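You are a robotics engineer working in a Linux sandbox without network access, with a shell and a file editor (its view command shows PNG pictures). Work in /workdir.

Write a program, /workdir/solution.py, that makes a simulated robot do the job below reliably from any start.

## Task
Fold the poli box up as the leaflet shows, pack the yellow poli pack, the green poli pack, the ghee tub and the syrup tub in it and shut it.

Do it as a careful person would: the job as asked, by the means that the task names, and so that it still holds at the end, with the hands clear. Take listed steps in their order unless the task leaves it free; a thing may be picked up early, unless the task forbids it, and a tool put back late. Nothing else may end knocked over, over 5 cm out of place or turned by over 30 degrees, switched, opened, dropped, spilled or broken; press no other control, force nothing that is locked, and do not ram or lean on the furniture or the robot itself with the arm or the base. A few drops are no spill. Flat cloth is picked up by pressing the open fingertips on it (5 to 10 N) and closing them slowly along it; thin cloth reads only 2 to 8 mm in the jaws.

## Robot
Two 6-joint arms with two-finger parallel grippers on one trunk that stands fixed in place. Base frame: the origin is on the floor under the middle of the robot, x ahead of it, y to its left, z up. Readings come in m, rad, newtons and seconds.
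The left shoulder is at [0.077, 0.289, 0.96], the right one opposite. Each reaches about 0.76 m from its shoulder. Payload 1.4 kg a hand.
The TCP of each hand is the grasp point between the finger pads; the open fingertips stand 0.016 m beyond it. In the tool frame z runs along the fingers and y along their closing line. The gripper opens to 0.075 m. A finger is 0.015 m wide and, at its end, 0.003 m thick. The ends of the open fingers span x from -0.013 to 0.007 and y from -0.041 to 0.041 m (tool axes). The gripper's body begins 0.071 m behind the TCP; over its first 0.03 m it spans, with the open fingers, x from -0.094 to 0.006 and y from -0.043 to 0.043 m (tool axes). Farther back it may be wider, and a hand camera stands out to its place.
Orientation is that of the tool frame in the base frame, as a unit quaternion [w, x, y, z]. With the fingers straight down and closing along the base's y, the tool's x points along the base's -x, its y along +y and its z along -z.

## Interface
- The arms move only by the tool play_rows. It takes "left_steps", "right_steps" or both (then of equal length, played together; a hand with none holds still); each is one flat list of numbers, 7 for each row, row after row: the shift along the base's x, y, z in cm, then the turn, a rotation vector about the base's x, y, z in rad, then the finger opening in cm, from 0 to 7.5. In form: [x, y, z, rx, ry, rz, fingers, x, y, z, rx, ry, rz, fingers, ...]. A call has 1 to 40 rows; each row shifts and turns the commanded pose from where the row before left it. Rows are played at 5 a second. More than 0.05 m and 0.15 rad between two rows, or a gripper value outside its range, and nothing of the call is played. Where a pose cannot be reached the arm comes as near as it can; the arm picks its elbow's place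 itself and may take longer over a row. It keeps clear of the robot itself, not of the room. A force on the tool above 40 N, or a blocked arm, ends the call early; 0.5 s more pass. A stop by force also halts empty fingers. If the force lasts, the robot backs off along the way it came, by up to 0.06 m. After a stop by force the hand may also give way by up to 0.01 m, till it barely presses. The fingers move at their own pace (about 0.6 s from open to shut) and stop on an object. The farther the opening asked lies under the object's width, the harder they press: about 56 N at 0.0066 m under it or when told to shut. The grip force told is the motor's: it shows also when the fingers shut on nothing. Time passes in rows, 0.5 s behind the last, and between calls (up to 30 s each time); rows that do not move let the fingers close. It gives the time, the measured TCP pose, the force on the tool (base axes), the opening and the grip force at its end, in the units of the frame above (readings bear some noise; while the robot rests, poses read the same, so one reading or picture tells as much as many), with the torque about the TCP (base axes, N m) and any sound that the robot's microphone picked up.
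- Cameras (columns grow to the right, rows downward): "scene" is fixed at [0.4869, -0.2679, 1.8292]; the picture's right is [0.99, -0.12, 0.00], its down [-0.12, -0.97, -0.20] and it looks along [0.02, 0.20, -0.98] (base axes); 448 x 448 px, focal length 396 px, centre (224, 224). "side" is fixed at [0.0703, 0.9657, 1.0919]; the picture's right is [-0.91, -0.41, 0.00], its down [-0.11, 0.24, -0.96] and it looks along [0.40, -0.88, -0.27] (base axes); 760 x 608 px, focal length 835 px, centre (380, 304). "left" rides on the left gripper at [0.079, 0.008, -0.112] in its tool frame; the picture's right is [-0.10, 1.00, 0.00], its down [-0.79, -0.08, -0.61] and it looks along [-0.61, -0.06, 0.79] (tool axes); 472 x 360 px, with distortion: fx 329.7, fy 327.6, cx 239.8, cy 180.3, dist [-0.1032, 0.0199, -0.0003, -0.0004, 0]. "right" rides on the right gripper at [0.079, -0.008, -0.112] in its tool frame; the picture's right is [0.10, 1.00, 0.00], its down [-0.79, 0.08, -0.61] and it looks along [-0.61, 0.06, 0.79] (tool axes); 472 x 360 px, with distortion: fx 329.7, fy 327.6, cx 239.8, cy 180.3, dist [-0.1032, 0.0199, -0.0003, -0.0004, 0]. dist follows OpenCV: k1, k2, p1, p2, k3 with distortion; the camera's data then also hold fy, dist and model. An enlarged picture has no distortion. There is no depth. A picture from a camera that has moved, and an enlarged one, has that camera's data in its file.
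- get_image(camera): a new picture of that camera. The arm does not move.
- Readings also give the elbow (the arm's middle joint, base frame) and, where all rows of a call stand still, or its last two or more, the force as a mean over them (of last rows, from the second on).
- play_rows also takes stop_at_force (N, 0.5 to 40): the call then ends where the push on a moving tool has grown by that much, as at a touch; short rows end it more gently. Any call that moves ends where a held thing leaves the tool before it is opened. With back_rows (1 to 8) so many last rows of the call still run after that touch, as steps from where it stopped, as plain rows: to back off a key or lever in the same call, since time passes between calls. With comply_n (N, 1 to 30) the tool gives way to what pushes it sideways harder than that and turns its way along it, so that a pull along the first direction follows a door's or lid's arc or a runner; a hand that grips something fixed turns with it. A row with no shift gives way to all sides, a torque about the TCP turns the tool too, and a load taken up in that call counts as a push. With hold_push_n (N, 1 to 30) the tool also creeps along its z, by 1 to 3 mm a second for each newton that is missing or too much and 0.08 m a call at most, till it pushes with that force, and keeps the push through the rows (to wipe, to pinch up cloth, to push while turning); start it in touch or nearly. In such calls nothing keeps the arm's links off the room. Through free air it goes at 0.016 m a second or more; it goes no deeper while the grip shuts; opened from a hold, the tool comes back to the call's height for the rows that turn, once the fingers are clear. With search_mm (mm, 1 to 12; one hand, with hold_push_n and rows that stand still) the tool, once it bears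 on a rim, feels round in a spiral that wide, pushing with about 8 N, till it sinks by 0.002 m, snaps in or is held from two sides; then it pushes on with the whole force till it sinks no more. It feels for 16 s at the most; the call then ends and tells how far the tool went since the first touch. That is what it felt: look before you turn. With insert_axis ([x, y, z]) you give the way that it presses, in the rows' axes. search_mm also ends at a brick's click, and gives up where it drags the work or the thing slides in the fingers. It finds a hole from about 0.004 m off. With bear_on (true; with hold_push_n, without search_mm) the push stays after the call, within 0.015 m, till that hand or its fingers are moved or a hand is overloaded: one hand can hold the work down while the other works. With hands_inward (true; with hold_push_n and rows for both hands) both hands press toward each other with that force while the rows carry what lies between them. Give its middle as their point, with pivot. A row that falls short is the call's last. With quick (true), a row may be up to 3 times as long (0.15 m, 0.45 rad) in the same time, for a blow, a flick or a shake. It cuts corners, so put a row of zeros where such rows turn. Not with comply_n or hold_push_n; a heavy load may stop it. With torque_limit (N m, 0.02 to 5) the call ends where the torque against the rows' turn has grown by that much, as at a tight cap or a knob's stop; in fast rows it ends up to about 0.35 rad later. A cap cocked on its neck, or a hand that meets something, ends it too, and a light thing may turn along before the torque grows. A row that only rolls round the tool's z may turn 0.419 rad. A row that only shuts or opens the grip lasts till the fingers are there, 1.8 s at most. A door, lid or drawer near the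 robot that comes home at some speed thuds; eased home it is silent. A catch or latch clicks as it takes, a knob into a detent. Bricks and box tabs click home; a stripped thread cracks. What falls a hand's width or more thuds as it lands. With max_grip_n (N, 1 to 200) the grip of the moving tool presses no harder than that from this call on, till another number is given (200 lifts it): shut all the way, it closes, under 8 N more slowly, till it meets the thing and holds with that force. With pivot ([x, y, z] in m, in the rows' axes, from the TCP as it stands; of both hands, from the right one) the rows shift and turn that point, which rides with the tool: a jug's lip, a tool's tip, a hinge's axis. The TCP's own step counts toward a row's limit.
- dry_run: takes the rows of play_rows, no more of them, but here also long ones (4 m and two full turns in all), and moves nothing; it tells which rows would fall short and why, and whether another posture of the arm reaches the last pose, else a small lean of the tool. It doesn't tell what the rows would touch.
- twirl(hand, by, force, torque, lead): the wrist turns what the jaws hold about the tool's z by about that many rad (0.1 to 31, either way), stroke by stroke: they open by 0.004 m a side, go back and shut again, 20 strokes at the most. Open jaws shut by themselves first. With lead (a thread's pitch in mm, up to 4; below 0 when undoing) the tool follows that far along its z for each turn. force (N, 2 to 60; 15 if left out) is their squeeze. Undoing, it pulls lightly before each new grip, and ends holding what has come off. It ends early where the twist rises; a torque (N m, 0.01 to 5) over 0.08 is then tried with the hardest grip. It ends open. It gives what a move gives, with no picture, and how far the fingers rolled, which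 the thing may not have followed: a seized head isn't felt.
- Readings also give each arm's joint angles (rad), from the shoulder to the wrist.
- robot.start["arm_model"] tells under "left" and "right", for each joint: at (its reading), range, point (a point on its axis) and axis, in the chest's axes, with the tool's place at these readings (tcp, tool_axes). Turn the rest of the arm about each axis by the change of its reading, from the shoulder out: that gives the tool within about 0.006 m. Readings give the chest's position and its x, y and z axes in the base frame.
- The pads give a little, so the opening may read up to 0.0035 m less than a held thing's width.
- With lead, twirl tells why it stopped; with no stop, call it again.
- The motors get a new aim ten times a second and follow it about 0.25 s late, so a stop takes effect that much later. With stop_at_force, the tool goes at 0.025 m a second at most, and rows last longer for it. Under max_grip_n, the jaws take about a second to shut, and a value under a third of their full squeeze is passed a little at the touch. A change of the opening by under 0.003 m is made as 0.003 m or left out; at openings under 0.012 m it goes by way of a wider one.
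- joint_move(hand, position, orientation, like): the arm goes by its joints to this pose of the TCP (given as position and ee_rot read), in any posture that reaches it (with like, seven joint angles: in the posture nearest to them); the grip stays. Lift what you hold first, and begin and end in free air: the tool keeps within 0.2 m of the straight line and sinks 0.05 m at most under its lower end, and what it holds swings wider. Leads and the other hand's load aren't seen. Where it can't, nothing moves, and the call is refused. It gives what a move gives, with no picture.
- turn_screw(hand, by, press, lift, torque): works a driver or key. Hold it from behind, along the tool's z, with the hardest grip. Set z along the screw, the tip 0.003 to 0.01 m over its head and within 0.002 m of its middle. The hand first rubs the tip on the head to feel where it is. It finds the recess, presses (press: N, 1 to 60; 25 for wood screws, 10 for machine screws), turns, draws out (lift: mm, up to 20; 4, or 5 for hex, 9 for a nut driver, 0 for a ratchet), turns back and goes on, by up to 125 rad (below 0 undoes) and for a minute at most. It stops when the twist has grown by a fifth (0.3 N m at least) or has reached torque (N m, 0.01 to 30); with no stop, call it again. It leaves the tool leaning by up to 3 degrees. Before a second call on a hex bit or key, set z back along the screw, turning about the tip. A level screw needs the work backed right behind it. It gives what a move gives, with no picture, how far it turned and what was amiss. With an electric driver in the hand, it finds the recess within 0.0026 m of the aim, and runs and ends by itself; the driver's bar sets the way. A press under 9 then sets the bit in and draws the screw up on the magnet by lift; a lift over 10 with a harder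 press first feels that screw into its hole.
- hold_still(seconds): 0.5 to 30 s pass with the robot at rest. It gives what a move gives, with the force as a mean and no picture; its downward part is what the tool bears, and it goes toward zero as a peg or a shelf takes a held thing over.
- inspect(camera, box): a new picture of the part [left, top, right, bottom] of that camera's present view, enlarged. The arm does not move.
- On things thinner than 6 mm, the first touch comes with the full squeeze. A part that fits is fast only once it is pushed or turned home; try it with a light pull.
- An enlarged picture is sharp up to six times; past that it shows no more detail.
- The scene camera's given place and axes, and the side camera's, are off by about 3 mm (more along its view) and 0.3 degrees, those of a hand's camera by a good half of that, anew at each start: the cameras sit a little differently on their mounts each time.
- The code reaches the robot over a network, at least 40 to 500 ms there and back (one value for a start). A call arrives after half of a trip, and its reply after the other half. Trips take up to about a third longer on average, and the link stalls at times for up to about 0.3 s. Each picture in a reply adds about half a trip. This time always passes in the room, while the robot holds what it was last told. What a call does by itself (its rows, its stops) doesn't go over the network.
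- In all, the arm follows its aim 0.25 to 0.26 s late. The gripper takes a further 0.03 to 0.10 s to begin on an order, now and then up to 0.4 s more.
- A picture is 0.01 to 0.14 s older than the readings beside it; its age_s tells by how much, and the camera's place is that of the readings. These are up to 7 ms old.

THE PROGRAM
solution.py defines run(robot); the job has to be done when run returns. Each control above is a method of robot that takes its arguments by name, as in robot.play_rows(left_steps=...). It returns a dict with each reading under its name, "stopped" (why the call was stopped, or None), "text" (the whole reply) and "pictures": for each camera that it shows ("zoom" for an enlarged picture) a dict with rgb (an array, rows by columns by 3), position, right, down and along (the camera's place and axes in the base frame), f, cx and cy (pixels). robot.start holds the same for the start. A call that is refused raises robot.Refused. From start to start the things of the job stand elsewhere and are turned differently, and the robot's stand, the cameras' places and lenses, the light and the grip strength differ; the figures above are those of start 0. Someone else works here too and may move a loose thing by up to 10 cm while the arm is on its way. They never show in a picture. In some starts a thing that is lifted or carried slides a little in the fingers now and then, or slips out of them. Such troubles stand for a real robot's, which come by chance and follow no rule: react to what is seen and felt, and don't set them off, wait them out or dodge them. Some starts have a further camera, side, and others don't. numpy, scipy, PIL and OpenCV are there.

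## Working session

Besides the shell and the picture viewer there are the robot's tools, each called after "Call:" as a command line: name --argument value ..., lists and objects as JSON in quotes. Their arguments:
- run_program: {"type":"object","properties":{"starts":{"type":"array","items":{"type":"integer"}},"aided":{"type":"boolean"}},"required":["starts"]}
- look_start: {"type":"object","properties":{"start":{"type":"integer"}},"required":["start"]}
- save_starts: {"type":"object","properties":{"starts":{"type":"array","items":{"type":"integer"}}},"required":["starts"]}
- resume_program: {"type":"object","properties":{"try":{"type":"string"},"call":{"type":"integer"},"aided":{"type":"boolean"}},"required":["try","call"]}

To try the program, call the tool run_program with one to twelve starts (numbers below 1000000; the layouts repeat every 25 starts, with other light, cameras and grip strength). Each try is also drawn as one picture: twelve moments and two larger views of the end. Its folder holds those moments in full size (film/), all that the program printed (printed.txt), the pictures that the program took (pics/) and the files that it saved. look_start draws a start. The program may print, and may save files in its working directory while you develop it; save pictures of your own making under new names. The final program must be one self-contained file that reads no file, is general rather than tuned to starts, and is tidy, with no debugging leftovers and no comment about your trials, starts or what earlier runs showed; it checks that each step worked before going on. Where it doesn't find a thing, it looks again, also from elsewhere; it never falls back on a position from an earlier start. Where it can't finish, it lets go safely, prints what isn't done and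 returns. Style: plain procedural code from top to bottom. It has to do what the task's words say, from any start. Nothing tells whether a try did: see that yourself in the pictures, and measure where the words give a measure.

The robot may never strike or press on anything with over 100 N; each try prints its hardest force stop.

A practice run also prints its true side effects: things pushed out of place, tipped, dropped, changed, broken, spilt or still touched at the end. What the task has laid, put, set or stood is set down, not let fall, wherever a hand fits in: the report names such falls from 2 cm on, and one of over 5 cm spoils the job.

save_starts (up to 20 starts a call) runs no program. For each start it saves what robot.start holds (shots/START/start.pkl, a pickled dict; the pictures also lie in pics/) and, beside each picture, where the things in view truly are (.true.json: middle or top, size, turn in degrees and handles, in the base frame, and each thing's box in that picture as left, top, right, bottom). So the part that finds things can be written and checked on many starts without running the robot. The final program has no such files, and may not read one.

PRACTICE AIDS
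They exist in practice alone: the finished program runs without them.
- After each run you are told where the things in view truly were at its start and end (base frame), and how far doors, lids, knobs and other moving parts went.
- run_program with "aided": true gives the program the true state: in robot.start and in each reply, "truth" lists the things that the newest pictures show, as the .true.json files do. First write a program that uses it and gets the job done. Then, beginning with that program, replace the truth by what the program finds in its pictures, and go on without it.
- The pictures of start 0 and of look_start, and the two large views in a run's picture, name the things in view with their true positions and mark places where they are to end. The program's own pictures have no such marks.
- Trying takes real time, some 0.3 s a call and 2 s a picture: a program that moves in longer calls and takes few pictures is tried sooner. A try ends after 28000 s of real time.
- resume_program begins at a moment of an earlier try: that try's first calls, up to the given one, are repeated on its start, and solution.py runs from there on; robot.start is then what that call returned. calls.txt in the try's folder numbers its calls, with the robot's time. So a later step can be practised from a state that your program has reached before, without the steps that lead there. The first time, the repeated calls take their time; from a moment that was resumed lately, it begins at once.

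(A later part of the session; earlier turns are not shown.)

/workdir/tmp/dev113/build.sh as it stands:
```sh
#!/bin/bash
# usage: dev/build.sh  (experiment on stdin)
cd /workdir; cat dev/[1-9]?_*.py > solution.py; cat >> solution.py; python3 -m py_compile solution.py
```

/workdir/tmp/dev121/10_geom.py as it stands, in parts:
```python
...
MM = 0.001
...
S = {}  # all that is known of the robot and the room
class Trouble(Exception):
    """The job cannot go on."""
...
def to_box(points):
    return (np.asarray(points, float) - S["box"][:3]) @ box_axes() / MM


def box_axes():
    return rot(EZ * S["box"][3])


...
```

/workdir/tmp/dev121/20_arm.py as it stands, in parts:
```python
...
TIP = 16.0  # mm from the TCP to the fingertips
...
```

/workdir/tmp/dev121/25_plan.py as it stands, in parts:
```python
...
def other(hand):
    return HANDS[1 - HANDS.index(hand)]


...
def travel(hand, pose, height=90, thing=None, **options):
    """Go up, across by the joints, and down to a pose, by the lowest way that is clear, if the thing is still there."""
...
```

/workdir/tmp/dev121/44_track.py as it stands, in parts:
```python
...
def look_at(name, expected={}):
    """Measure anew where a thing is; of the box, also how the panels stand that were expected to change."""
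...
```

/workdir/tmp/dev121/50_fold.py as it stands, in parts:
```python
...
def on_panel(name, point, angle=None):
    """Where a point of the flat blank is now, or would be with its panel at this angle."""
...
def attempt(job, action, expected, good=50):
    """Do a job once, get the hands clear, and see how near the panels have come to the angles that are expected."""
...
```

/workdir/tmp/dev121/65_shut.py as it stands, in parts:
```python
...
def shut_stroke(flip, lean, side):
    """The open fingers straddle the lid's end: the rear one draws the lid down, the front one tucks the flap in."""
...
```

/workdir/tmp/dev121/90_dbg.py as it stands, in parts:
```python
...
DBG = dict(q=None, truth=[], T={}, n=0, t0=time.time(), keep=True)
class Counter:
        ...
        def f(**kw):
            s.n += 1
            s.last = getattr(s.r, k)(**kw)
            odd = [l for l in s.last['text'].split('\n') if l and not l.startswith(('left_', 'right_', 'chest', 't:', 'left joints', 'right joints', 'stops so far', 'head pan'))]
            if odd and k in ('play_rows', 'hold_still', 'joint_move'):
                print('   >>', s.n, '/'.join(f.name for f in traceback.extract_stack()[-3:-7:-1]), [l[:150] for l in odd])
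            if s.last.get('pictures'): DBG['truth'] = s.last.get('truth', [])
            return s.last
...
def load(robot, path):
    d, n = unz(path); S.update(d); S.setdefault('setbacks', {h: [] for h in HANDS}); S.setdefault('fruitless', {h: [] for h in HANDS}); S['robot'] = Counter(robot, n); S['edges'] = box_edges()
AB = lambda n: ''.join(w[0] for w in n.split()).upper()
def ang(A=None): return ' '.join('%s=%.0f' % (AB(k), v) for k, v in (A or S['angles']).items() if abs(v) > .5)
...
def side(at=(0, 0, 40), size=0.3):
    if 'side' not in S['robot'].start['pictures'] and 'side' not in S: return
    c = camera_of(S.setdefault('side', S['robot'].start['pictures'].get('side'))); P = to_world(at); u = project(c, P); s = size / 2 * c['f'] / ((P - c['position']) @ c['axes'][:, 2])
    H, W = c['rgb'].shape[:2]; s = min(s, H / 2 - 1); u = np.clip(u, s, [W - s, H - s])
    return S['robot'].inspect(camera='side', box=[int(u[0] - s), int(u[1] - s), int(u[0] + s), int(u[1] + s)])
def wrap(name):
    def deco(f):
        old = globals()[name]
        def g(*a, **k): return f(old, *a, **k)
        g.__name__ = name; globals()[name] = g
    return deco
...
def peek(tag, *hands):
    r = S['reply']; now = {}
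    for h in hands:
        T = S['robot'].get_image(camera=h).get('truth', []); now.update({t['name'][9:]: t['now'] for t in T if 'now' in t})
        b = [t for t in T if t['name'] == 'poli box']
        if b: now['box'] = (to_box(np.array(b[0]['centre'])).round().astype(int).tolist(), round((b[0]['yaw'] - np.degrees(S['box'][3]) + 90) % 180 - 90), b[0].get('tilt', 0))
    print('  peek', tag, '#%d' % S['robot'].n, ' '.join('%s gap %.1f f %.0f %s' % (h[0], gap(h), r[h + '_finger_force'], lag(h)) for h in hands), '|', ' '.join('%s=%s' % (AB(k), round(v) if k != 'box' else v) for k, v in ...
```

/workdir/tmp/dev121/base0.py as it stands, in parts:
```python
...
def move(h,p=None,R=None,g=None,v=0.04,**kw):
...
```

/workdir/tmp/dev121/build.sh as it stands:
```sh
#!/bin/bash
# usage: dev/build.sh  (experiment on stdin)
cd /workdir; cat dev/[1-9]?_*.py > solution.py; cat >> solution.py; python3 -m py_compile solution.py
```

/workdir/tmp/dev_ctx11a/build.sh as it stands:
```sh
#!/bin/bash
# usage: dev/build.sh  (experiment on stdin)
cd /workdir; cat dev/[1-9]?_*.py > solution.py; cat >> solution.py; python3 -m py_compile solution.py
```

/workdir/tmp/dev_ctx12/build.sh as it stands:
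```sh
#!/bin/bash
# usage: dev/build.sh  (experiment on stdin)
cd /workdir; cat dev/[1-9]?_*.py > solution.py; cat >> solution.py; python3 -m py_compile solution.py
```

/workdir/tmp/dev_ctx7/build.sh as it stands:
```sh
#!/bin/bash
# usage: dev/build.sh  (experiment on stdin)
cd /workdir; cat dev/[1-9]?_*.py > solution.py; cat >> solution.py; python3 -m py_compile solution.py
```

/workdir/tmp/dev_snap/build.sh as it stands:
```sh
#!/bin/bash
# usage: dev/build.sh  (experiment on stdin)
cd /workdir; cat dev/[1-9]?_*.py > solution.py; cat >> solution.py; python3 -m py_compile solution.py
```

```bash
cd /workdir; cat dev/20_arm.py
```

```text
# ---------------------------------------------------------------- the arms
# A pose is (place of the TCP, tool axes, opening in mm, force and moment that the tool exerts), all as they truly are.

JOINTS = [0, 1, 3, 4, 5, 6]
TIP = 16.0  # mm from the TCP to the fingertips
UPPER_ARM, FOREARM, WRIST_LENGTH, ELBOW_OFFSET = 0.264, 0.2523, 0.074, 0.24
WRIST = np.array([-0.044, 0.0, -0.1663])  # where the last two axes meet, in the tool frame
LINK_WEIGHTS = np.array([0.0, 13.7, 9.8, 4.4, 3.9, 6.9])
STIFFNESS = np.array([80.0, 80.0, 80.0, 10.0, 10.0, 10.0])
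FRICTION = np.radians(0.22)  # how far a joint trails its command
LOAD_FLEX = np.radians([0, 0.01, 0.1, 0.6, 0.6, 0])  # how far a link gives beyond its motor, per N m
MOST_GIVE = 0.1  # with its command much farther off than this, an arm counts as blocked
NO_LOAD = np.zeros(6)
# An arm's errors: joint offsets, joint flex per N m, shift and turn of the camera on the hand, tilt and shift of the foot.
AS_READ = np.zeros(23)
ARM_GUESS = np.r_[np.radians([0, -0.15, 0.2, 0, 0, 0, 0, 0.05, 0.03, 0.62, 0.9, 0]), 0, 0, 0.001, 0, 0, 0, 0, -0.012, 0, 0, 0.001]
ARM_DOUBT = np.r_[np.radians([0.45, 0.25, 0.35, 2, 1.5, 2, 1e-3, 0.02, 0.08, 0.12, 0.2, 1e-3]),
                  0.001, 0.0013, 0.0025, 0.002, 0.002, 0.002, 0.004, 0.004, 0.007, 0.003, 0.002]


def mount(hand, cal):
    """The place and axes of an arm's foot, and the sense in which its upright joints turn."""
    cal = S["cal"][hand] if cal is None else cal
    return S["feet"][hand][0] + cal[20:], rot([cal[18], cal[19], 0]), S["feet"][hand][1]


def forward(hand, q, cal=None):
    """The tool's place and axes, and the joints' points and axes, at one or many sets of joint angles."""
    foot, M, side = mount(hand, cal)
    ahead, left, up = M.T
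    yaw, lean, bend, pitch, sway, roll = np.moveaxis(q, -1, 0)[..., None]
    h, a = np.cos(yaw) * ahead + np.sin(side * yaw) * left, np.cos(yaw) * left - np.sin(side * yaw) * ahead
    pitch = lean + bend + pitch
    upper, fore, d = (np.sin(t) * h + np.cos(t) * up for t in (lean, lean + bend - ELBOW_OFFSET, pitch))
    n = np.sin(pitch) * up - np.cos(pitch) * h
    z = np.sin(sway) * d + side * np.cos(sway) * a
    y = np.sin(sway) * a - side * np.cos(sway) * d
    c, s = np.cos(roll), np.sin(side * roll)
    R = np.stack([s * y - c * n, c * y + s * n, z], -1)
    points = foot + np.cumsum(np.stack([0 * h, 0.02 * h, UPPER_ARM * upper, FOREARM * fore, WRIST_LENGTH * d, 0 * h], -2), -2)
    return points[..., 5, :] - R @ WRIST, R, points, np.stack([side * up + 0 * h, a, a, a, -side * n, side * z], -2)


def inverse(hand, p, R, cal=None):
    """Joint angles for one or many tool poses, and the room (rad) left to the joints' ends."""
    foot, M, side = mount(hand, cal)
    wrist, R = (p + R @ WRIST - foot) @ M, M.T @ R
    z, h = R[..., 2], wrist * [1, 1, 0]
    h /= np.linalg.norm(h, axis=-1, keepdims=True)
    a = cross(EZ, h)
    pitch = np.arctan2((z * h).sum(-1), z[..., 2]) % (2 * np.pi)
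    d = np.sin(pitch)[..., None] * h + np.cos(pitch)[..., None] * EZ
    v = wrist - WRIST_LENGTH * d - 0.02 * h
    span = np.linalg.norm(v, axis=-1)
    lean = np.arctan2((v * h).sum(-1), v[..., 2]) - np.arccos(
        np.clip((span ** 2 + UPPER_ARM ** 2 - FOREARM ** 2) / (2 * span * UPPER_ARM), -1, 1))
    bend = np.arccos(np.clip((span ** 2 - UPPER_ARM ** 2 - FOREARM ** 2) / (2 * UPPER_ARM * FOREARM), -1, 1))
    n = cross(d, a)
    roll = np.arctan2((R[..., 1] * n).sum(-1), -(R[..., 0] * n).sum(-1))
    q = np.stack([side * np.arctan2(h[..., 1], h[..., 0]), lean, bend + ELBOW_OFFSET, pitch - lean - bend - ELBOW_OFFSET,
                  np.pi / 2 - side * np.arcsin(np.clip((z * a).sum(-1), -1, 1)), side * roll], -1)
    return q, np.minimum(joint_room(hand, q - (S["cal"][hand] if cal is None else cal)[:6]), (UPPER_ARM + FOREARM - span) * 8)


def joint_room(hand, q):
    return np.minimum(q - S["ranges"][hand][:, 0], S["ranges"][hand][:, 1] - q).min(-1)


def jacobian(hand, q):
    p, _, points, axes = forward(hand, q)
    return np.concatenate([cross(axes, p[..., None, :] - points), axes], -1)


def joint_errors(hand, q, load=NO_LOAD, cal=None):
    """By how much the joints truly stand beyond their readings."""
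    cal = S["cal"][hand] if cal is None else cal
    p, R, points, axes = forward(hand, q, cal)
    centres = np.vstack([(points[:4] + points[1:5]) / 2, points[5] + np.outer([0.035, 0.065], R[:, 2])])
    moments = np.cumsum((centres * LINK_WEIGHTS[:, None])[::-1], 0)[::-1]
    weights = np.cumsum(LINK_WEIGHTS[::-1])[::-1]
    torques = (np.cross(moments - points * weights[:, None], -EZ) * axes).sum(1)
    return cal[:6] + cal[6:12] * torques - LOAD_FLEX * (np.c_[np.cross(axes, p - points), axes] @ load)


def joints(hand):
    return np.array(S["reply"][hand + "_joint angles"])[JOINTS]


def read_pose(hand):
    return np.array(S["reply"][hand + "_position"]), from_quat(S["reply"][hand + "_ee_rot"])


def gap(hand):
    return S["reply"][hand + "_finger_gap"] / MM


def felt(hand):
    """The force and moment that the tool exerts, from how far the joints stay behind their commands."""
    q = joints(hand)
    J = jacobian(hand, q)
    torques = STIFFNESS * (inverse(hand, *S["sent"][hand], AS_READ)[0] - q - S["lead"][hand])
    scale = np.diag([1, 1, 1, 0.05, 0.05, 0.05]) * 20
    A = J @ scale / (STIFFNESS * FRICTION)[:, None]
    return scale @ np.linalg.solve(A.T @ A + np.eye(6), A.T @ (torques / (STIFFNESS * FRICTION)))


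def true_pose(hand):
    q = joints(hand)
    return forward(hand, q + joint_errors(hand, q, felt(hand)))[:2]


def rebase(hand):
    """Take up the robot's own view that the hand is commanded to where it stands."""
    S["sent"][hand], S["lead"][hand] = read_pose(hand), np.zeros(6)
    S["aim"][hand] = (*true_pose(hand), S["aim"].get(hand, (0, 0, 75.0))[2], NO_LOAD)
    S["unsure"].add(hand)


def begin(robot):
    start = robot.start
    S.update(robot=robot, reply=start, feet={}, ranges={}, cal={"scene": np.zeros(6)}, aim={}, sent={}, lead={}, unsure=set(),
             setbacks={hand: [] for hand in HANDS}, fruitless={hand: [] for hand in HANDS}, clicks=0, alarms=0, room={}, paper={},
             sights=[], angles=dict.fromkeys(PANELS, 0.0), goods={}, packed=[], quarters=(0, 1, 3))
    for hand in HANDS:
        model = start["arm_model"][hand]
        S["feet"][hand] = np.add(start["chest position"], [*model["point"][0][:2], 0]), model["axis"][0][2]
        S["ranges"][hand] = np.array(model["range"])[JOINTS]
        S["cal"][hand] = ARM_GUESS.copy()
        rebase(hand)


def between(a, b, s):
    """The pose at the fraction s of the way from a to b."""
    return a[0] + (b[0] - a[0]) * s, rot(rotvec(b[1] @ a[1].T) * s) @ a[1], a[2] + (b[2] - a[2]) * s, a[3] + (b[3] - a[3]) * s


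def line(a, b, step=35.0, rows=1):
    """Rows from pose a to pose b, at most step mm apart."""
    angle = np.linalg.norm(rotvec(b[1] @ a[1].T))
    n = int(np.ceil(max(rows, np.linalg.norm(b[0] - a[0]) / (step * MM), angle / min(0.12, step * 0.012),
                        np.linalg.norm(b[3][:3] - a[3][:3]) / 1.5)))
    return [between(a, b, (k + 1) / n) for k in range(n)]


def rows_for(hand, poses):
    """The rows that take a hand through poses, allowing for its errors, its softness and its friction."""
    (p0, R0), rows = S["sent"][hand], []
    q = inverse(hand, *S["aim"][hand][:2])[0]
    for p, R, opening, load in poses:
        before, q = q, inverse(hand, p, R)[0]
        S["lead"][hand] = np.clip(S["lead"][hand] + 2 * (q - before), -FRICTION, FRICTION)
        give = jacobian(hand, q) @ load / STIFFNESS
        share = min(1.0, MOST_GIVE / (np.linalg.norm(forward(hand, q + give)[0] - p) + 1e-9))
        command = q - joint_errors(hand, q, load * share) + give * share + S["lead"][hand]
        p, R = forward(hand, np.clip(command, S["ranges"][hand][:, 0] + [0, 0, 0.3, 0, 0, 0], S["ranges"][hand][:, 1]), AS_READ)[:2]
        shift, spin = p - p0, rotvec(R @ R0.T)
        shift *= min(1.0, 0.049 / (np.linalg.norm(shift) + 1e-9))
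        spin *= min(1.0, 0.148 / (np.linalg.norm(spin) + 1e-9))
        rows += [*(shift * 100), *spin, np.clip(opening / 10, 0, 7.5)]
        p0, R0 = p0 + shift, rot(spin) @ R0
    S["sent"][hand], S["aim"][hand] = (p0, R0), poses[-1]
    return [float(v) for v in rows]


def play(paths, carrying=False, **options):
    """Move the hands through poses, one a row. A move that is cut short is a setback."""
    count, first = max(len(path) for path in paths.values()), 0
    while first < count:
        rows = range(first, min(first + 40, count))
        steps = {hand + "_steps": rows_for(hand, [path[min(k, len(path) - 1)] for k in rows]) for hand, path in paths.items()}
        reply = S["reply"] = S["robot"].play_rows(**steps, **options)
        S["clicks"] += sum(line.count("click") for line in reply["text"].splitlines() if line.startswith("heard"))
        first += len(rows)
        if reply["stopped"] or "hand out of reach" in reply["text"]:
            for hand in paths:
                rebase(hand)
            row = re.search(r"stopped in row (\d+).*left the tool", reply["text"])
            short = np.array(re.findall(r"short by ([\d.]+) m and ([\d.]+) rad", reply["text"]), float)
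            if row and not carrying:
                first = rows[0] + int(row[1])
            elif reply["stopped"] or not len(short) or (short > [0.005, 0.07]).any():
                raise Setback(reply["stopped"] or "a pose was out of reach")


def move(hand, *poses, step=35.0, rows=1, **options):
    path, last = [], S["aim"][hand]
    for pose in poses:
        path += line(last, pose, step, rows)
        last = pose
    play({hand: path}, **options)


def tool(point, axes, opening, at=(0, 0, TIP), force=(0, 0, 0), moment=(0, 0, 0)):
    """The pose that has the tool's point `at` (mm) at `point` and exerts a force there; all else in the box frame."""
    B, arm = box_axes(), axes @ np.asarray(at, float)
    load = np.r_[B @ force, B @ (cross(arm * MM, np.asarray(force)) + moment)]
    return to_world(np.asarray(point, float) - arm), B @ axes, float(opening), load


def heading(hand, p):
    v = p - S["feet"][hand][0]
    return np.degrees(np.arctan2(v[1], v[0]))


def pose_at(hand, q, opening):
    return (*forward(hand, q)[:2], opening, NO_LOAD)


def swing(hand, q0, q1, opening):
    """Rows that turn the joints evenly from q0 to q1."""
    way = np.linalg.norm(forward(hand, q0)[0] - forward(hand, q1)[0])
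    n = int(np.ceil(max(way / 0.03, np.abs(q1 - q0).sum() / 0.16, np.abs(q1 - q0).max() / 0.1, 1)))
    return [pose_at(hand, q0 + (q1 - q0) * (k + 1) / n, opening) for k in range(n)]


def displaced(pose, by):
    return (pose[0] + by, *pose[1:])


def shut(pose):
    return (*pose[:2], 0.0, NO_LOAD)


def raised(pose, height):
    return pose[0] + EZ * max(0.0, TABLE + height * MM - pose[0][2]), pose[1], pose[2], NO_LOAD
```

```bash
cd /workdir; ls runs/121_start1009/pics | head -8 | tr '\n' ' '; cat > tmp/x10.py <<'EOF'
@wrap('tuck_flap')
def _(f, hand, tuck, backing, last):
    peek('drawn', hand, other(hand)); side((0,-30,60),0.3)
    DBG['on'] = 1
    r = f(hand, tuck, backing, last); DBG['on'] = 0
    print('tuck', r); side((0,-30,60),0.3)
    if not r: raise Trouble('end')
    return r
@wrap('play')
def _(f, paths, *a, **k):
    f(paths, *a, **k)
    if DBG.get('on'): peek('', *paths)
def run(robot):
    sys.stdout = open('log.txt', 'w', buffering=1)
    load(robot, PATH)
    try:
        look_at('box')
        attempt(shut_job, shut_lid, {"back wall": 88.0, "lid": 93.0, "lid flap": 87.0}, 44)
    except Exception: traceback.print_exc(file=sys.stdout)
EOF
(echo "PATH='/workdir/runs/121_start1009/state_441.pkz'"; cat tmp/x10.py) | dev/build.sh
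```

```text
000_left.json 000_left.png 000_right.json 000_right.png 000_scene.json 000_scene.png 000_side.json 000_side.png 
```

Call:
resume_program --try "121_start1009" --call 441 --aided true

```text
start 1009: the program ran to its end; ended at 1608 s after 37 calls; force stops 0; side effects: poli tray was pushed out of place; poli box lid is still touched; poli box flap is still touched; picture: runs/122_start1009/film.png
truly, at the start (base frame, m): poli box middle [0.43, 0.156, 0.741], turned 48.0 degrees; poli pack middle [0.731, -0.012, 0.757], turned -39.0 degrees; poli box inside top [0.429, 0.157, 0.743], turned 48.0 degrees; poli pack middle [0.681, -0.075, 0.757], turned -39.0 degrees; ghee tub middle [0.593, -0.113, 0.759], turned -39.0 degrees; syrup tub middle [0.663, -0.169, 0.759], turned -39.0 degrees; poli box back wall middle [0.341, 0.237, 0.741], turned to -0.0 degrees (shut 90.0, open 0.0); poli box left back ear middle [0.263, 0.152, 0.741], turned to 0.0 degrees (shut 90.0, open 0.0); poli box left side middle [0.352, 0.071, 0.741], turned to 0.0 degrees (shut 90.0, open 0.0); poli box right back ear middle [0.419, 0.322, 0.741], turned to 0.0 degrees (shut 90.0, open 0.0); poli box lid middle [0.255, 0.315, 0.741], turned to 0.0 degrees (shut 90.0, open 0.0); poli box right side middle [0.508, 0.242, 0.741], turned to 0.0 degrees (shut 90.0, open 0.0); poli box left lid wing middle [0.182, 0.239, 0.741], turned to 0.0 degrees (shut 90.0, open 0.0); poli box right lid wing middle [0.324, 0.396, 0.741], turned to 0.0 degrees (shut 90.0, open 0.0); poli box front wall middle [0.519, 0.075, 0.741], turned to -0.0 degrees (shut 90.0, open 0.0); poli box left front ear middle [0.443, -0.012, 0.741], turned to -0.0 degrees (shut 90.0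, open 0.0)
truly, at the end (base frame, m): poli box middle [0.437, 0.138, 0.741], turned 155.0 degrees; poli pack middle [0.46, 0.192, 0.756], turned -20.0 degrees; poli box inside top [0.437, 0.136, 0.743], turned 155.0 degrees; poli pack middle [0.441, 0.15, 0.756], turned 160.0 degrees; ghee tub middle [0.467, 0.092, 0.758], turned -96.0 degrees; syrup tub middle [0.389, 0.119, 0.758], turned -141.0 degrees; poli box back wall middle [0.389, 0.03, 0.753], turned to 28.8 degrees (shut 90.0, open 0.0); poli box lid flap middle [0.455, 0.177, 0.828], turned to 63.1 degrees (shut 90.0, open 0.0); poli box lid middle [0.415, 0.087, 0.803], turned to 126.8 degrees (shut 90.0, open 0.0); poli box wall top middle [0.476, 0.223, 0.79], turned to 88.9 degrees (shut 90.0, open 0.0); poli box inner wall middle [0.475, 0.219, 0.766], turned to 90.3 degrees (shut 90.0, open 0.0); poli box right back ear middle [0.33, 0.114, 0.765], turned to 172.0 degrees (shut 90.0, open 0.0); poli box front wall middle [0.478, 0.226, 0.766], turned to 89.4 degrees (shut 90.0, open 0.0); poli box right lid wing middle [0.343, 0.131, 0.787], turned to 102.6 degrees (shut 90.0, open 0.0); poli box left back ear middle [0.49, 0.041, 0.765], turned to 172.0 degrees (shut 90.0, open 0.0); poli box right front ear middle [0.419, 0.249, 0.766], turned to 89.6 degrees (shut 90.0, open 0.0)
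truly, parts that move: poli box back wall turns from 90 (shut) to 0 (open) degrees: -0 at the start, -2.4 to 68.3 on the way, 28.8 at the end; poli box left back ear turns from 90 (shut) to 0 (open) degrees: 0 at the start, -48.9 to 172 on the way, 172 at the end; poli box left side turns from 90 (shut) to 0 (open) degrees: 0 at the start, 0 to 151.7 on the way, 90.2 at the end; poli box right back ear turns from 90 (shut) to 0 (open) degrees: 0 at the start, -75.3 to 172 on the way, 172 at the end; poli box lid turns from 90 (shut) to 0 (open) degrees: 0 at the start, -0.6 to 126.8 on the way, 126.8 at the end; poli box right side turns from 90 (shut) to 0 (open) degrees: 0 at the start, 0 to 159.8 on the way, 90 at the end; poli box left lid wing turns from 90 (shut) to 0 (open) degrees: 0 at the start, 0 to 158.2 on the way, 93.6 at the end; poli box right lid wing turns from 90 (shut) to 0 (open) degrees: 0 at the start, 0 to 157.2 on the way, 102.6 at the end
```

```bash
cd /workdir; cut -c1-260 runs/122_start1009/log.txt | head -30; ls runs/122_start1009/pics | tr '\n' ' ' | tail -c 600
```

```text
    see box #442 q0.87  d[0, 0, 0] err[-5, -1, 0] L=18(12) RLW=97(92) LF=94(62)
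shut_lid BW=88 L=93 LF=87
  slide tray [447, 71, 124] -> [747, -209, 134]
    see tray #453 q1.00  d[12, 13, 1]
  slide box [335, 344, 22] -> [415, 124, 152]
    see box #464 q0.82  d[1, 0, 0] err[-3, 0, 0] LLW=93 LF=93(62)
  ready [416, 123, 152] merit 48 l c10 [0, 112, 198] t22 r17 r c3 [0, 103, 38] t26 r57 cpu 7
  peek drawn #472 l gap 74.7 f 0 lag [-1 -8  3] -0d F [-6  2  0] r gap 0.0 f 42 lag [ 1 -1  2] -0d F [ 2  3 -1] | LF=63 BW=26 L=125 WT=89 RBE=172 IW=90 FW=89 RLW=101 LBE=172 RFE=90 B=([-12, -30, 0], 4, 0)
  peek  #475 l gap 74.7 f 0 lag [ -4 -12   6] -2d F [-4  1 -1] r gap 0.0 f 42 lag [1 0 1] +0d F [1 3 0] | LF=63 BW=27 L=126 WT=89 RBE=172 IW=90 FW=89 RLW=102 LBE=172 RFE=90 B=([-12, -30, 0], 4, 0)
  peek  #478 l gap 74.7 f 0 lag [ -8 -18   9] -3d F [-4  4 -2] r gap 0.0 f 42 lag [2 1 1] +1d F [1 3 0] | BW=29 LF=63 L=127 WT=89 IW=90 RBE=172 FW=89 RLW=103 LBE=172 RFE=90 B=([-12, -23, 0], 3, 0)
tuck False
Traceback (most recent call last):
  File "solution.py", line 2752, in run
    attempt(shut_job, shut_lid, {"back wall": 88.0, "lid": 93.0, "lid flap": 87.0}, 44)
    ~~~~~~~^^^^^^^^^^^^^^^^^^^^^^^^^^^^^^^^^^^^^^^^^^^^^^^^^^^^^^^^^^^^^^^^^^^^^^^^^^^^
  File "solution.py", line 2663, in g
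    def g(*a, **k): return f(old, *a, **k)
                           ~^^^^^^^^^^^^^^
  File "solution.py", line 2698, in _
    def _(f, job, action, expected, *a): print(action.__name__, ang(expected) if expected else ''); f(job, action, expected, *a); save('done')
                                                                                                    ~^^^^^^^^^^^^^^^^^^^^^^^^^^^
  File "solution.py", line 1843, in attempt
    action(hand, strokes, hold)
    ~~~~~~^^^^^^^^^^^^^^^^^^^^^
  File "solution.py", line 2515, in shut_lid
    if tuck_flap(hand, tuck, backing, tries == 3):
       ~~~~~~~~~^^^^^^^^^^^^^^^^^^^^^^^^^^^^^^^^^
  File "solution.py", line 2663, in g
    def g(*a, **k): return f(old, *a, **k)
                           ~^^^^^^^^^^^^^^
500_zoom.json 500_zoom.png 501_zoom.json 501_zoom.png 503_zoom.json 503_zoom.png 512_zoom.json 512_zoom.png 515_zoom.json 515_zoom.png 524_zoom.json 524_zoom.png 526_zoom.json 526_zoom.png 531_left.json 531_left.png 532_right.json 532_right.png 534_left.json 534_left.png 535_right.json 535_right.png 537_left.json 537_left.png 538_right.json 538_right.png 
```

```bash
cd /workdir; cat dev/44_track.py
```

```text
# ---------------------------------------------------------------- following the box, the tray and the goods

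SWEEPS = {"back wall": (0, 93, 1.2), "lid": (-6, 99, 1.5), "lid flap": (-27, 100, 3), **dict.fromkeys(FRONT, (0, 97, 3))}


def tints(cam, blur=0.8):
    """The logarithms of a picture's red, green and blue, less those of the card; what is hidden has none."""
    rgb = ndimage.gaussian_filter(cam["rgb"].astype(np.float32), (blur, blur, 0))
    rgb[cam["hidden"]] = np.nan
    return np.moveaxis(np.log((rgb + 8) / (np.float32(S["paper"][cam.get("hand", "scene")]) + 8)), -1, 0)


def fluting(cam):
    """How much (0 to 1) each pixel looks like an edge that is cut across the flutes: it is dotted, and changes every way."""
    grey = np.log(cam["rgb"][..., :2].mean(-1, dtype=np.float32) / np.float32(S["paper"][cam.get("hand", "scene")][1]) + 0.12)
    size = max(1.0, 1.3 * MM * cam["f"] / np.linalg.norm(cam["position"] - S["box"][:3]))
    gx, gy = (ndimage.gaussian_filter(grey, 0.6 * size, order) * size for order in ((0, 1), (1, 0)))
    xx, yy, xy = (ndimage.gaussian_filter(g, 1.3 * size) for g in (gx * gx, gy * gy, gx * gy))
    half = np.hypot((xx - yy) / 2, xy)
    dots = np.sqrt(np.abs((xx + yy) / 2 - half)) - 0.12 * np.sqrt((xx + yy) / 2 + half)
    dots = np.maximum(dots - ndimage.gaussian_filter(dots, 5 * size), 0)
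    return dots / (dots + 0.012)


def edge_image(cam, blur):
    """Measures in which the card's edges stand out: its paleness, its hue, which shade does not change, and its fluting."""
    red, _, blue = tints(cam, blur)
    return np.dstack([np.maximum(1.6 * blue - 0.6 * red, -1.5), 2 * np.minimum(blue - red, 0), fluting(cam)])


def probe(image, cam, points):
    """A picture's values at points in the room."""
    uv = project(cam, points).astype(np.float32).reshape(-1, points.shape[-2], 2)
    return cv2.remap(image, uv, None, cv2.INTER_LINEAR, borderValue=[np.nan] * 4).reshape(points.shape[:-1] + image.shape[2:])


def search(score, pose, reach, spin, size):
    """The pose within a reach (m) and a spin (degrees) that scores best, and its score. The thing is so many m across."""
    for step in (0.004, 0.002, 0.001, 0.0005):
        n, m = int(reach / step), int(np.radians(spin) * size / step / 2)
        poses = pose + np.mgrid[-n:n + 1, -n:n + 1, 0:1, -m:m + 1].reshape(4, -1).T * [step, step, 0, 2 * step / size]
        scores = np.concatenate([score(part) for part in np.array_split(poses, len(poses) // 2000 + 1)])
        pose, reach, spin = poses[scores.argmax()], 1.1 * step, np.degrees(2.2 * step / size) * (spin > 0)
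    return pose, scores.max()


def screened(points, eye, solids):
    """Whether solids stand between points and an eye."""
    hidden, rays = np.zeros(len(points), bool), eye - points
    for A, b in solids:
        room, rate = b - points @ A.T, rays @ A.T + 1e-12
        first, last = np.where(rate < 0, room / rate, 0.005).max(1), np.where(rate > 0, room / rate, 1).min(1)
        hidden |= np.maximum(first, 0.005) < last
    return hidden


def box_edges():
    """Points on the panels' outlines and their normals, and the numbers of their panels and of those beyond (-1: none)."""
    edges = []
    for own, (name, (parent, _, _, outline)) in enumerate(PANELS.items()):
        points, normals = along_outline(outline, 4)
        beyond = np.full(len(points), -1)
        for k, (neighbour, (its_parent, _, _, its_outline)) in enumerate(PANELS.items()):
            if neighbour == parent or its_parent == name:
                beyond[within(its_outline, points + normals)] = k
        edges.append((np.c_[points, 0 * beyond + CARD / 2], np.c_[normals, 0 * beyond], 0 * beyond + own, beyond))
    return [np.concatenate(column) for column in zip(*edges)]


def edge_frames(angles):
    """The edge points in the box frame, the ways out of their panels, and the normals of their inner faces and of those beyond."""
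    (points, normals, own, beyond), (R, t) = S["edges"], map(np.array, zip(*panel_frames(angles).values()))
    return (R[own] @ points[..., None])[..., 0] + t[own], (R[own] @ normals[..., None])[..., 0], R[own, :, 2], R[beyond, :, 2]


def wall_closed(angles):
    return sum(angles[name] for name in FRONT) > 245


def edge_probes(angles, cam, width):
    """Which edge points show, the way across them in the picture, for each two pale points and a dark one, and which are fluted.

    A cut edge that faces the camera is a dark line. A face is paler than the room beyond it, and than a face that looks up less.
    """
    points, out, face, next_face = edge_frames(angles)
    view = to_box(cam["position"]) - points
    view /= np.linalg.norm(view, axis=1)[:, None]
    across = cross(cross(face, out), view)
    across *= (np.sign((across * out).sum(1)) / np.linalg.norm(across, axis=1))[:, None]
    cut, facing_eye = S["edges"][3] < 0, (face * view).sum(1)
    up = np.sign(facing_eye) * face[:, 2] > 0.3
    ridge = ~cut & (facing_eye < 0) & ((face * next_face).sum(1) < 0.85) & (up | ((next_face * view).sum(1) > 0))
    dark = cut & ((out * view).sum(1) > 0.45)
    pale = ~dark & (np.abs(facing_eye) > 0.2) & (cut | ridge) & (up | (points[:, 2] > 60))
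    points = points + (face * np.sign(facing_eye)[:, None] + out * ridge[:, None]) * (pale * CARD / 2)[:, None]
    buried = np.isin(S["edges"][2], [list(PANELS).index(name) for name in EARS[:2]]) & wall_closed(angles)
    frames, shown = panel_frames(angles), np.flatnonzero((dark | pale) & ~buried)
    solids = [SHELF, *S["room"].values(), *others(None), *(slab(name, frames) for name in PANELS)]
    shown = shown[~screened(to_world(points[shown]), cam["position"], solids)]
    offsets = np.where(dark[shown, None], [-1.5 - width, 1.5 + width, 0], [-width, -width, width])
    fluted = dark & (np.abs(S["edges"][1][:, 0]) > 0.8) & ((out * view).sum(1) > 0.7)
    return shown, across[shown], points[shown] + offsets.T[..., None] * across[shown], fluted[shown]


def contrast(image, cam, probes, fluted):
    """How clearly (0 to 1) edges show at probes; less than 0 where there is none, and 0 where they are hidden."""
    values = probe(image, cam, probes)
    one, two, dark = np.moveaxis(values + np.roll(values, 1, -2), -3, 0) / 2  # neighbours even out the flutes
    step = np.maximum((one + two) / 2 - dark, 0)[..., :2].sum(-1) / 1.5
    step /= step + 0.15
    return np.nan_to_num(np.where(fluted, 0.3 * step + 1.3 * dark[..., 2] - 0.45, step - 0.25))


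def agreement(image, cam, angles, width):
    """How well the box's edges agree with a picture, point by point; edges that fall together count once."""
    _, _, probes, fluted = edge_probes(angles, cam, width)
    middles = to_world(probes.mean(0))
    seen = project(cam, middles) * np.linalg.norm(cam["position"] - S["box"][:3]) / cam["f"] / MM
    return contrast(image, cam, to_world(probes), fluted) / np.exp(-squares(seen, seen) / 9).sum(1)


def fit_box(cam, image, doubts):
    """Adjust the box's pose and the angles that are in doubt till its edges fall on those in a picture."""
    names, prior = list(doubts), np.diag(np.array([50, 50, 20, *doubts.values()]) ** -2.0)
    total = np.zeros(len(prior))
    for width in (5, 4, 3, 2):
        shown, across, probes, fluted = edge_probes(S["angles"], cam, 1.2)
        offsets = np.arange(-width, width + 0.1, 0.4)
        scores = contrast(image, cam, to_world(probes + offsets[:, None, None, None] * across), fluted)
        peak, points = scores.argmax(0), edge_frames(S["angles"])[0][shown]
        found = (scores.max(0) > 0.12) & (peak > 0) & (peak < len(offsets) - 1)
        shifts = [EX, EY, np.cross(EZ, points) * np.radians(1)]
        shifts += [edge_frames({**S["angles"], name: S["angles"][name] + 1})[0][shown] - points for name in names]
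        J, step = np.stack([(shift * across).sum(1) for shift in shifts], 1), np.zeros(len(prior))
        for _ in range(5):
            weight = 0.3 * found / (1 + ((offsets[peak] - J @ step) / (width / 3)) ** 2)
            step = np.linalg.solve(J.T @ (J * weight[:, None]) + prior, J.T @ (weight * offsets[peak]) - prior @ total)
        total += step
        S["box"] = np.r_[to_world([*step[:2], 0]), S["box"][3] + np.radians(step[2])]
        S["angles"].update({name: S["angles"][name] + change for name, change in zip(names, step[3:])})
    scores = agreement(image, cam, S["angles"], 1.2)
    return (scores > 0.06).sum() / max(80, (scores != 0).sum())


def borne_by(names):
    """These panels and all that hang on them."""
    names = list(names)
    for name, panel in PANELS.items():
        if panel[0] in names and name not in names:
            names.append(name)
    return names


def track_box(cam, expected, reach, spin):
    """Find the box near where it was, and the angles of the panels that were to change. Tells what share of its edges shows."""
    sharp, soft = edge_image(cam, 0.7), edge_image(cam, 1.3)
    before, loose = dict(S["angles"]), borne_by(expected)

    def fit(angles):
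        return 1.35 * agreement(soft, cam, angles, 2.0).sum()

    def find_pose(reach, spin, skip):
        shown, _, probes, fluted = edge_probes(S["angles"], cam, 2.5)
        kept = np.flatnonzero(~np.isin(np.array(list(PANELS))[S["edges"][2][shown]], skip))
        kept = kept[np.arange(len(kept)) % max(4, len(kept) // 40) < 4]

        def score(poses):
            return contrast(soft, cam, placed(probes[:, kept].reshape(-1, 3), poses).reshape(len(poses), 3, -1, 3), fluted[kept]).sum(1)

        if len(kept) > 20:
            S["box"] = search(score, S["box"], reach, spin, 0.35)[0]

    def choices(name):
        low, high, step = SWEEPS.get(name, (-78 * (name in EARS), 112, 3))
        return [{}] + [{name: a} for a in np.arange(low, high, step) if name in expected or abs(a - S["angles"][name]) < 14]

    def settle(states):
        S["angles"] = max(({**S["angles"], **state} for state in states), key=lambda angles: fit(angles) - sum(
            abs(a - S["angles"][name]) / (30 if name in expected else 5) for name, a in angles.items()))

    S["angles"].update(expected)
    find_pose(reach, spin, loose)
    settle({k: before[k] + (v - before[k]) * s for k, v in expected.items()} for s in np.linspace(1, 0, 25))
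    if "lid" in expected:
        settle({**a, **b} for a in choices("back wall")[::5] for b in choices("lid")[::4])
    if "lid flap" in expected:
        settle({**a, **b} for a in choices("back wall") for b in choices("lid flap") if abs(a.get("back wall", 0) - S["angles"]["back wall"]) < 14)
    raised = [name for name in PANELS if name in expected or abs(before[name]) > 10]
    for names in (raised, expected):
        for name in names:
            settle(choices(name))
    find_pose(0.008, 2, [])
    locked = dict.fromkeys([*FRONT, *EARS[:2]], 90.0) if wall_closed(S["angles"]) else {}
    S["angles"].update(locked)
    return fit_box(cam, sharp, {name: 10 if name in expected else 3 for name in raised if name not in locked})


def hue_of(name, cam):
    """How much (0 to 1) each pixel has the colour of the tray or of one of the goods."""
    r, g, b = tints(cam)
    hue = {"tray": (g - r - 0.05) / 0.3, "yellow poli pack": (np.minimum(r, g) - b - 0.45) / 0.5,
           "green poli pack": (g - np.maximum(r, b) - 0.05) / 0.35, "ghee tub": (r + b - 2 * g + 0.1 + np.minimum(r - g, 0)) / 0.7,
           "syrup tub": (b - g - np.maximum(r - g, 0) - 0.05) / 0.4}[name]
    return np.clip(hue, 0, 1), b


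def locate(name, cam, pose, reach, spin):
    """The pose of the tray or of one of the goods, and how well (0 to 1) it shows there."""
    hue, blue = hue_of(name, cam)
    half = TRAY if name == "tray" else GOODS[name][0]
    if half is TUB:
        normals = np.array([turn(EZ, a)[:2, 0] for a in range(0, 360, 12)])
        points = normals * half[0]
    else:
        corners = np.array([(1, 1), (-1, 1), (-1, -1), (1, -1)]) * (half[:2] - LABEL * (half is PACK))
        points, normals = along_outline(corners, half[0] / 7)
    beyond = (normals @ in_frame(pose, cam["position"])[:2] < 0) | (half is PACK)

    def gains(poses, width):
        rings = np.vstack([np.c_[points + normals * off, np.where(beyond, 2 * half[2], 3)] for off in (-width, width)])
        world = placed(rings, poses).reshape(len(poses), 2, -1, 3)
        inner, outer = np.moveaxis(probe(hue, cam, world), 1, 0)
        if half is PACK:  # a white label in a coloured border
            return np.clip(-np.diff(probe(blue, cam, world), axis=1)[:, 0] / 1.2, -0.2, 1) * (0.15 + 0.85 * outer)
        return inner - outer

    def score(poses):
        return sum(np.nan_to_num(gains(poses, width), nan=0.1).sum(1) for width in widths)

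    widths = (2.2, 4, 7) if half is TRAY else (2.2,)
    pose = search(score, pose, reach, spin * (half is not TUB), 2 * half[0] * MM)[0]
    gain = gains(pose[None], widths[-1])
    return pose, np.nansum(gain) / max(np.isfinite(gain).sum(), 0.6 * len(points))


def surroundings(name, margin, expected={}):
    """Points that enclose a thing, with a margin (m)."""
    if name == "box":
        points = to_world(swept([{}, expected]))
    else:
        points = footprint(place_of(name), TRAY if name == "tray" else GOODS[name][0])
    return np.vstack([points + (x, y, 0) for x in (-margin, margin) for y in (-margin, margin)])


def place_of(name):
    return S["goods"][name] if name in GOODS else S[name]


def views(name, expected):
    """Pictures to look for a thing in, each with the reach and spin of the search: first close, then wide, then from the hands."""
    yield corrected(scene_picture(surroundings(name, 0.02, expected))), 0.028, 10
    yield corrected(scene_picture(surroundings(name, 0.13, expected))), 0.14, 90 if name in GOODS else 36
    for hand in HANDS:
        for pose in viewpoints(hand, place_of(name), (0.27, 0.4), 2, 0.3):
            travel(hand, pose, 130)
            cam = corrected(hand_picture(hand))
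            park(hand)
            yield cam, 0.12, 90 if name in GOODS else 36
    yield corrected(scene_picture(surroundings(name, 0.25, expected))), 0.2 + 0.1 * (name in GOODS), 180 if name == "box" else 90


def measure(name, cam, reach, spin, expected={}):
    """Take note of where a picture shows a thing. Tells whether it does."""
    start, angles = place_of(name), dict(S["angles"])
    if name == "box":
        quality = track_box(cam, expected, reach, spin) - 0.3
        pose, S["box"] = S["box"], start
    else:
        pose, quality = locate(name, cam, start, reach, spin)
        quality -= 0.43 * (name == "tray")
    if quality < 0.27:
        S["angles"] = angles
    elif name in GOODS:
        S["goods"][name] = pose
    else:
        shift(name, pose)
    return quality >= 0.27


def look_at(name, expected={}):
    """Measure anew where a thing is; of the box, also how the panels stand that were expected to change."""
    start, before = place_of(name), dict(S["angles"])
    for cam, reach, spin in views(name, expected):
        if measure(name, cam, reach, spin, expected):
            if reach > 0.1 or np.linalg.norm((place_of(name) - start) * WAY) > 0.024:
                found, S["angles"] = S["angles"], before
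                if not measure(name, *next(views(name, expected)), expected):
                    S["angles"] = found
            return
    raise Trouble("the " + name + " is not to be seen")


def recover(reason):
    """After a setback, get the hands clear and see whether the tray has moved."""
    print("setback:", reason)
    let_go()
    look_at("tray")


def make_sure(name):
    """With a hand over it, see that nobody has moved the box or the tray."""
    cam = corrected(scene_picture(surroundings(name, 0.02)))
    if name == "box":
        scores = agreement(edge_image(cam, 1.3), cam, S["angles"], 2.5)
        gone = (scores < 0).sum() > 30 + (scores > 0).sum()
    else:
        near = locate(name, cam, S[name], 0.008, 2)[1]
        gone = near < 0.7 and locate(name, cam, S[name], 0.11, 20)[1] > max(0.4, near + 0.2)
    S["alarms"] = (S["alarms"] + 1) * gone
    if S["alarms"] == 1:
        raise Setback("the " + name + " has been moved")
```

```bash
cd /workdir; for r in runs/113_start* runs/119_start* runs/121_start*; do echo -n "${r#runs/} "; sed -n '/pinch_and_turn LF/,/shut_lid/p' $r/log.txt | grep "see box" | grep -o " \(LF\|L\|BW\)=[-0-9()]*" | tr -d '\n' | cut -c1-110; echo; done 2>/dev/null | grep -v '^$'
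```

```text
113_start136  LF=61(63)
113_start137  LF=67 LF=68(62) LF=68(62)
113_start138  LF=60(62)
113_start139  LF=60(62)
113_start140  LF=-3(-8) BW=29 LF=68(63) LF=67(63)
113_start141  LF=61(62)
113_start142  LF=61(62)
113_start143  LF=-12(-7) LF=62(63)
113_start144  LF=62(63)
113_start145  LF=62(62)
113_start146  LF=-3(-8) LF=74(63) LF=75(63) BW=35 LF=77(63) LF=78(63) LF=80(63) LF=80(63) LF=80(63) LF=81(63) LF=81(63) LF=
113_start147  LF=75(63) LF=80(63) LF=83(63) LF=84(63) LF=85(63) LF=86(63) LF=87(63)
119_start148  LF=67(63)
119_start149  LF=62(63)
119_start150  LF=61(62)
119_start151 
119_start152  LF=61(62) LF=67(62) LF=68(62) LF=68(62) LF=69(62) LF=69(62)
119_start153  LF=61
119_start154  LF=61(62)
119_start155  LF=63(64)
119_start156  LF=63
119_start157  LF=62(62)
119_start158  LF=61(62)
119_start159  LF=-13(-7) LF=80(62) LF=80(62) LF=80(62) LF=80(62) LF=80(62) LF=80(62)
121_start1000  LF=60
121_start1001  LF=61
121_start1002  LF=62 BW=25
121_start1003  LF=65 LF=60
121_start1004  LF=-14 LF=62
121_start1005  LF=61
121_start1006  LF=61
121_start1007  LF=61
121_start1008  LF=71
121_start1009  LF=98 L=14 LF=96
121_start1010  LF=62
121_start1011  LF=61
```

```bash
cd /workdir; cat > tmp/t.py <<'EOF'
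exec(open('/workdir/tmp/env.py').read())
load(None,'runs/121_start1009/state_441.pkz')
print(ang())
A=dict(S['angles']); A.update({'lid':18,'lid flap':93})
for lab,B in (('est',A),('true',{**A,'lid':12,'lid flap':62})):
    S['angles']=dict(B)
    print(lab,'lid end',on_panel('lid',(0,144.6+181,0)).round(),'flap tip',on_panel('lid flap',(0,367.5,0)).round())
    for flip in (1,):
      for lean in (15,0):
        draw,tuck=shut_stroke(flip,lean,10)
        for p in draw[:5]:
            tip=to_box(p[0]+p[1][:,2]*TIP*MM); y=box_axes().T@p[1][:,1]
            print('  lean',lean,'fingers',(tip+y*37.5).round(),(tip-y*37.5).round())
EOF
OMP_NUM_THREADS=1 python3 tmp/t.py; grep -n '"lid"\|"lid flap"\|"back wall"' dev/10_geom.py dev/30_see.py | head; cat dev/57_lid.py | sed -n '16,95p'
```

```text
LS=90 RS=90 LFE=90 RFE=90 LBE=90 RBE=90 FW=90 WT=90 IW=90 BW=32 L=18 LLW=89 RLW=97 LF=95
est lid end [  0. 253. 166.] flap tip [  0. 222. 193.]
  lean 15 fingers [ -0. 279. 137.] [ -0. 207. 118.]
  lean 15 fingers [ -0. 262. 137.] [ -0. 190. 118.]
  lean 15 fingers [ -0. 215. 171.] [ -0. 142. 153.]
  lean 15 fingers [  0. 161. 191.] [  0.  87. 177.]
  lean 15 fingers [  0. 103. 198.] [  0.  28. 187.]
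  lean 0 fingers [  0. 276. 137.] [  0. 201. 137.]
  lean 0 fingers [  0. 254. 137.] [  0. 179. 137.]
  lean 0 fingers [ -0. 208. 170.] [ -0. 133. 170.]
  lean 0 fingers [  0. 154. 191.] [  0.  79. 192.]
  lean 0 fingers [  0. 102. 198.] [  0.  27. 199.]
true lid end [  0. 267. 153.] flap tip [  0. 258. 194.]
  lean 15 fingers [ -0. 304. 124.] [ -0. 231. 105.]
  lean 15 fingers [ -0. 276. 124.] [ -0. 204. 105.]
  lean 15 fingers [  0. 230. 164.] [  0. 157. 145.]
  lean 15 fingers [  0. 173. 189.] [  0.  99. 174.]
  lean 15 fingers [  0. 111. 200.] [  0.  37. 188.]
  lean 0 fingers [ -0. 300. 123.] [ -0. 225. 123.]
  lean 0 fingers [ -0. 268. 123.] [ -0. 193. 123.]
  lean 0 fingers [ -0. 222. 163.] [ -0. 147. 163.]
  lean 0 fingers [ -0. 166. 189.] [ -0.  91. 190.]
  lean 0 fingers [  0. 108. 199.] [  0.  33. 201.]
dev/10_geom.py:82:    "back wall": ("base", (0, 96.5), EX, both_halves([(91.5, 96.5), (91.5, 144.6)])),
dev/10_geom.py:83:    "lid": ("back wall", (0, 144.6), EX, both_halves([(87, 144.6), (87, 327.6)])),
dev/10_geom.py:84:    "left lid wing": ("lid", (-87, 0), EY, mirrored(WING)),
dev/10_geom.py:85:    "right lid wing": ("lid", (87, 0), -EY, WING),
dev/10_geom.py:86:    "lid flap": ("lid", (0, 327.6), EX, both_halves([(82, 327.6), (70.6, 367.5)])),
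dev/10_geom.py:90:FRONT, BACK = ("front wall", "wall top", "inner wall"), ("back wall", "lid")
def lid_stroke(x, axes, totals):
    """The shut fingers take the lid by its end and push it over."""
    def pose(total, share, off=0.0):
        length = np.interp(total, (90, 150), (195, 120)) if total > 90 else 223
        point, normal = on_lid(x, length, lid_state(total))
        tip = point + axes[:, 2] * 28 * (total <= 90) + EY * (5 + off)
        return tool(tip, axes, 0, force=normal * share * TORQUE * 180 / length)

    rest = S["angles"]["back wall"] + S["angles"]["lid"]
    return [pose(totals[0], 0, 25)] + [pose(a, 0.8) for a in totals[1:]], [pose(a, 0.3) for a in totals[-2:3:-1]] + [pose(65, 0, 30)]


def lid_job(end=130):
    totals = np.linspace(S["angles"]["back wall"] + S["angles"]["lid"], end, 9)
    works = []
    for x in (-50, 0, 50):
        for roll in range(0, 360, 45):
            for lean in (-30, 0, 30):
                for tilt in (0, 20):
                    strokes = lid_stroke(x, turn(EX, -tilt) @ turn(EY, lean) @ turn(EZ, roll) @ DOWN, totals)
                    works += [(abs(lean) / 6 + abs(x) / 25 + tilt / 10, hand, strokes[0], strokes) for hand in HANDS]
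    states = [lid_state(a) for a in totals]
    places = [(abs(x) / 30, x, y) for x in (-40, 0, 40) for y in (-50, -30, -10)]
    return works, sweeping(states, ("lid", "lid flap")), holds_at(places, 12), sweeping(states), *states[::2]


def roll_stroke(name, tip, way, flip, end, yielding={}):
    """The fingers take a panel and turn it about its crease; the panels that bear it give way to the angles given."""
    rest, last = S["angles"][name], springs_back_to(end)

    def state(angle, share):
        return {name: angle, **{k: S["angles"][k] + (v - S["angles"][k]) * share for k, v in yielding.items()}}

    def pose(angle, share=0.0, opening=0.0, back=0.0):
        return pinching(name, tip, way, flip, opening, back, **state(angle, share))

    fold, back = np.linspace((rest, 0), (end, 1), 13)[1:], np.linspace((end, 1), (last, 0), 7)[1:]
    strokes = ([pose(rest, 0, 45, 40), pose(rest, 0, 45), pose(rest)], [pose(*a) for a in fold], [pose(*a) for a in back],
               [pose(last, 0, 25), pose(last, 0, 25, 40)])
    return strokes, strokes[0][:2] + strokes[1][1::2] + strokes[3][1:], [state(*a) for a in [(rest, 0)] * 2 + [*fold[1::2], (last, 0)]]


def base_places():
    return [(0, x, y) for x in (-50, 0, 50) for y in (-55, -20, 20)]


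def wing_job(name, end=164):
    sx, works = np.sign(PANELS[name][1][0]), []
    for lean in (6, 12, 18):
        strokes, keys, states = roll_stroke(name, (sx * 119, 294), -90 - sx * lean, -sx, end)
        works += [(abs(lean - 12) / 3, hand, keys, strokes) for hand in HANDS]
    return works, sweeping(states, (name, "lid"), ("lid flap",)), holds_at(base_places(), 10), sweeping(states), *states[::3]


def flap_job(end=124):
    works = []
    for x in (-40, 0, 40):
        for flip in (-1, 1):
            for lean in (-30, -15, 0, 15, 30):
                strokes, keys, states = roll_stroke("lid flap", (x, 344), lean - 90, flip, end, {"back wall": S["angles"]["back wall"] - 15})
                works += [(abs(lean) / 6 + abs(x) / 25, hand, keys, strokes) for hand in HANDS]
    return works, sweeping(states, ("lid flap", "lid")), holds_at(base_places(), 10), sweeping(states), *states[::3]


def push_lid(hand, strokes, hold):
    push, back = strokes
    take_hold(hold)
    travel(hand, push[0], 110)
    work(hand, push[1:] + back, hold, 10)


def fold_lid():
    for name in handiest(["back wall"], 14, None):
        attempt(lambda: tilt_job(name, 70), pinch_and_turn, {name: 22.0, "lid": 0.0})
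    for name in handiest(["back wall"], 32, None):
        attempt(lid_job, push_lid, {name: 40.0, "lid": 16.0}, 42)
    for name in handiest(WINGS, 89, wing_job):
        attempt(lambda: wing_job(name), roll_and_hold, {name: 93.0, "lid flap": -7.0})
    for name in handiest(["lid flap"], 55, None):
        attempt(flap_job, pinch_and_turn, {name: 64.0}, 44)
```

```bash
cd /workdir; cat > tmp/x10.py <<'EOF'
def look(tag, hand):
    peek(tag, hand); r = side((0, 150, 110), 0.42)
    if r: print('      ', {AB(t['name'][9:]): round(t['now']) for t in r.get('truth', []) if 'now' in t and t['name'][9:] in ('back wall', 'lid', 'lid flap', 'left back ear', 'right back ear')})
def shut_lid(hand, strokes, hold):
    draw, tuck = strokes
    travel(hand, draw[0], 200, "box"); look('0', hand)
    for k, p in enumerate(draw[1:]):
        move(hand, p, step=10); look(str(k + 1), hand)
    raise Trouble('end')
def run(robot):
    sys.stdout = open('log.txt', 'w', buffering=1)
    load(robot, PATH)
    try:
        look_at('box')
        attempt(shut_job, shut_lid, {"back wall": 88.0, "lid": 93.0, "lid flap": 87.0}, 44)
    except Trouble: pass
    except Exception: traceback.print_exc(file=sys.stdout)
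EOF
(echo "PATH='/workdir/runs/121_start1009/state_441.pkz'"; cat tmp/x10.py) | dev/build.sh
```

```text
(no output)
```

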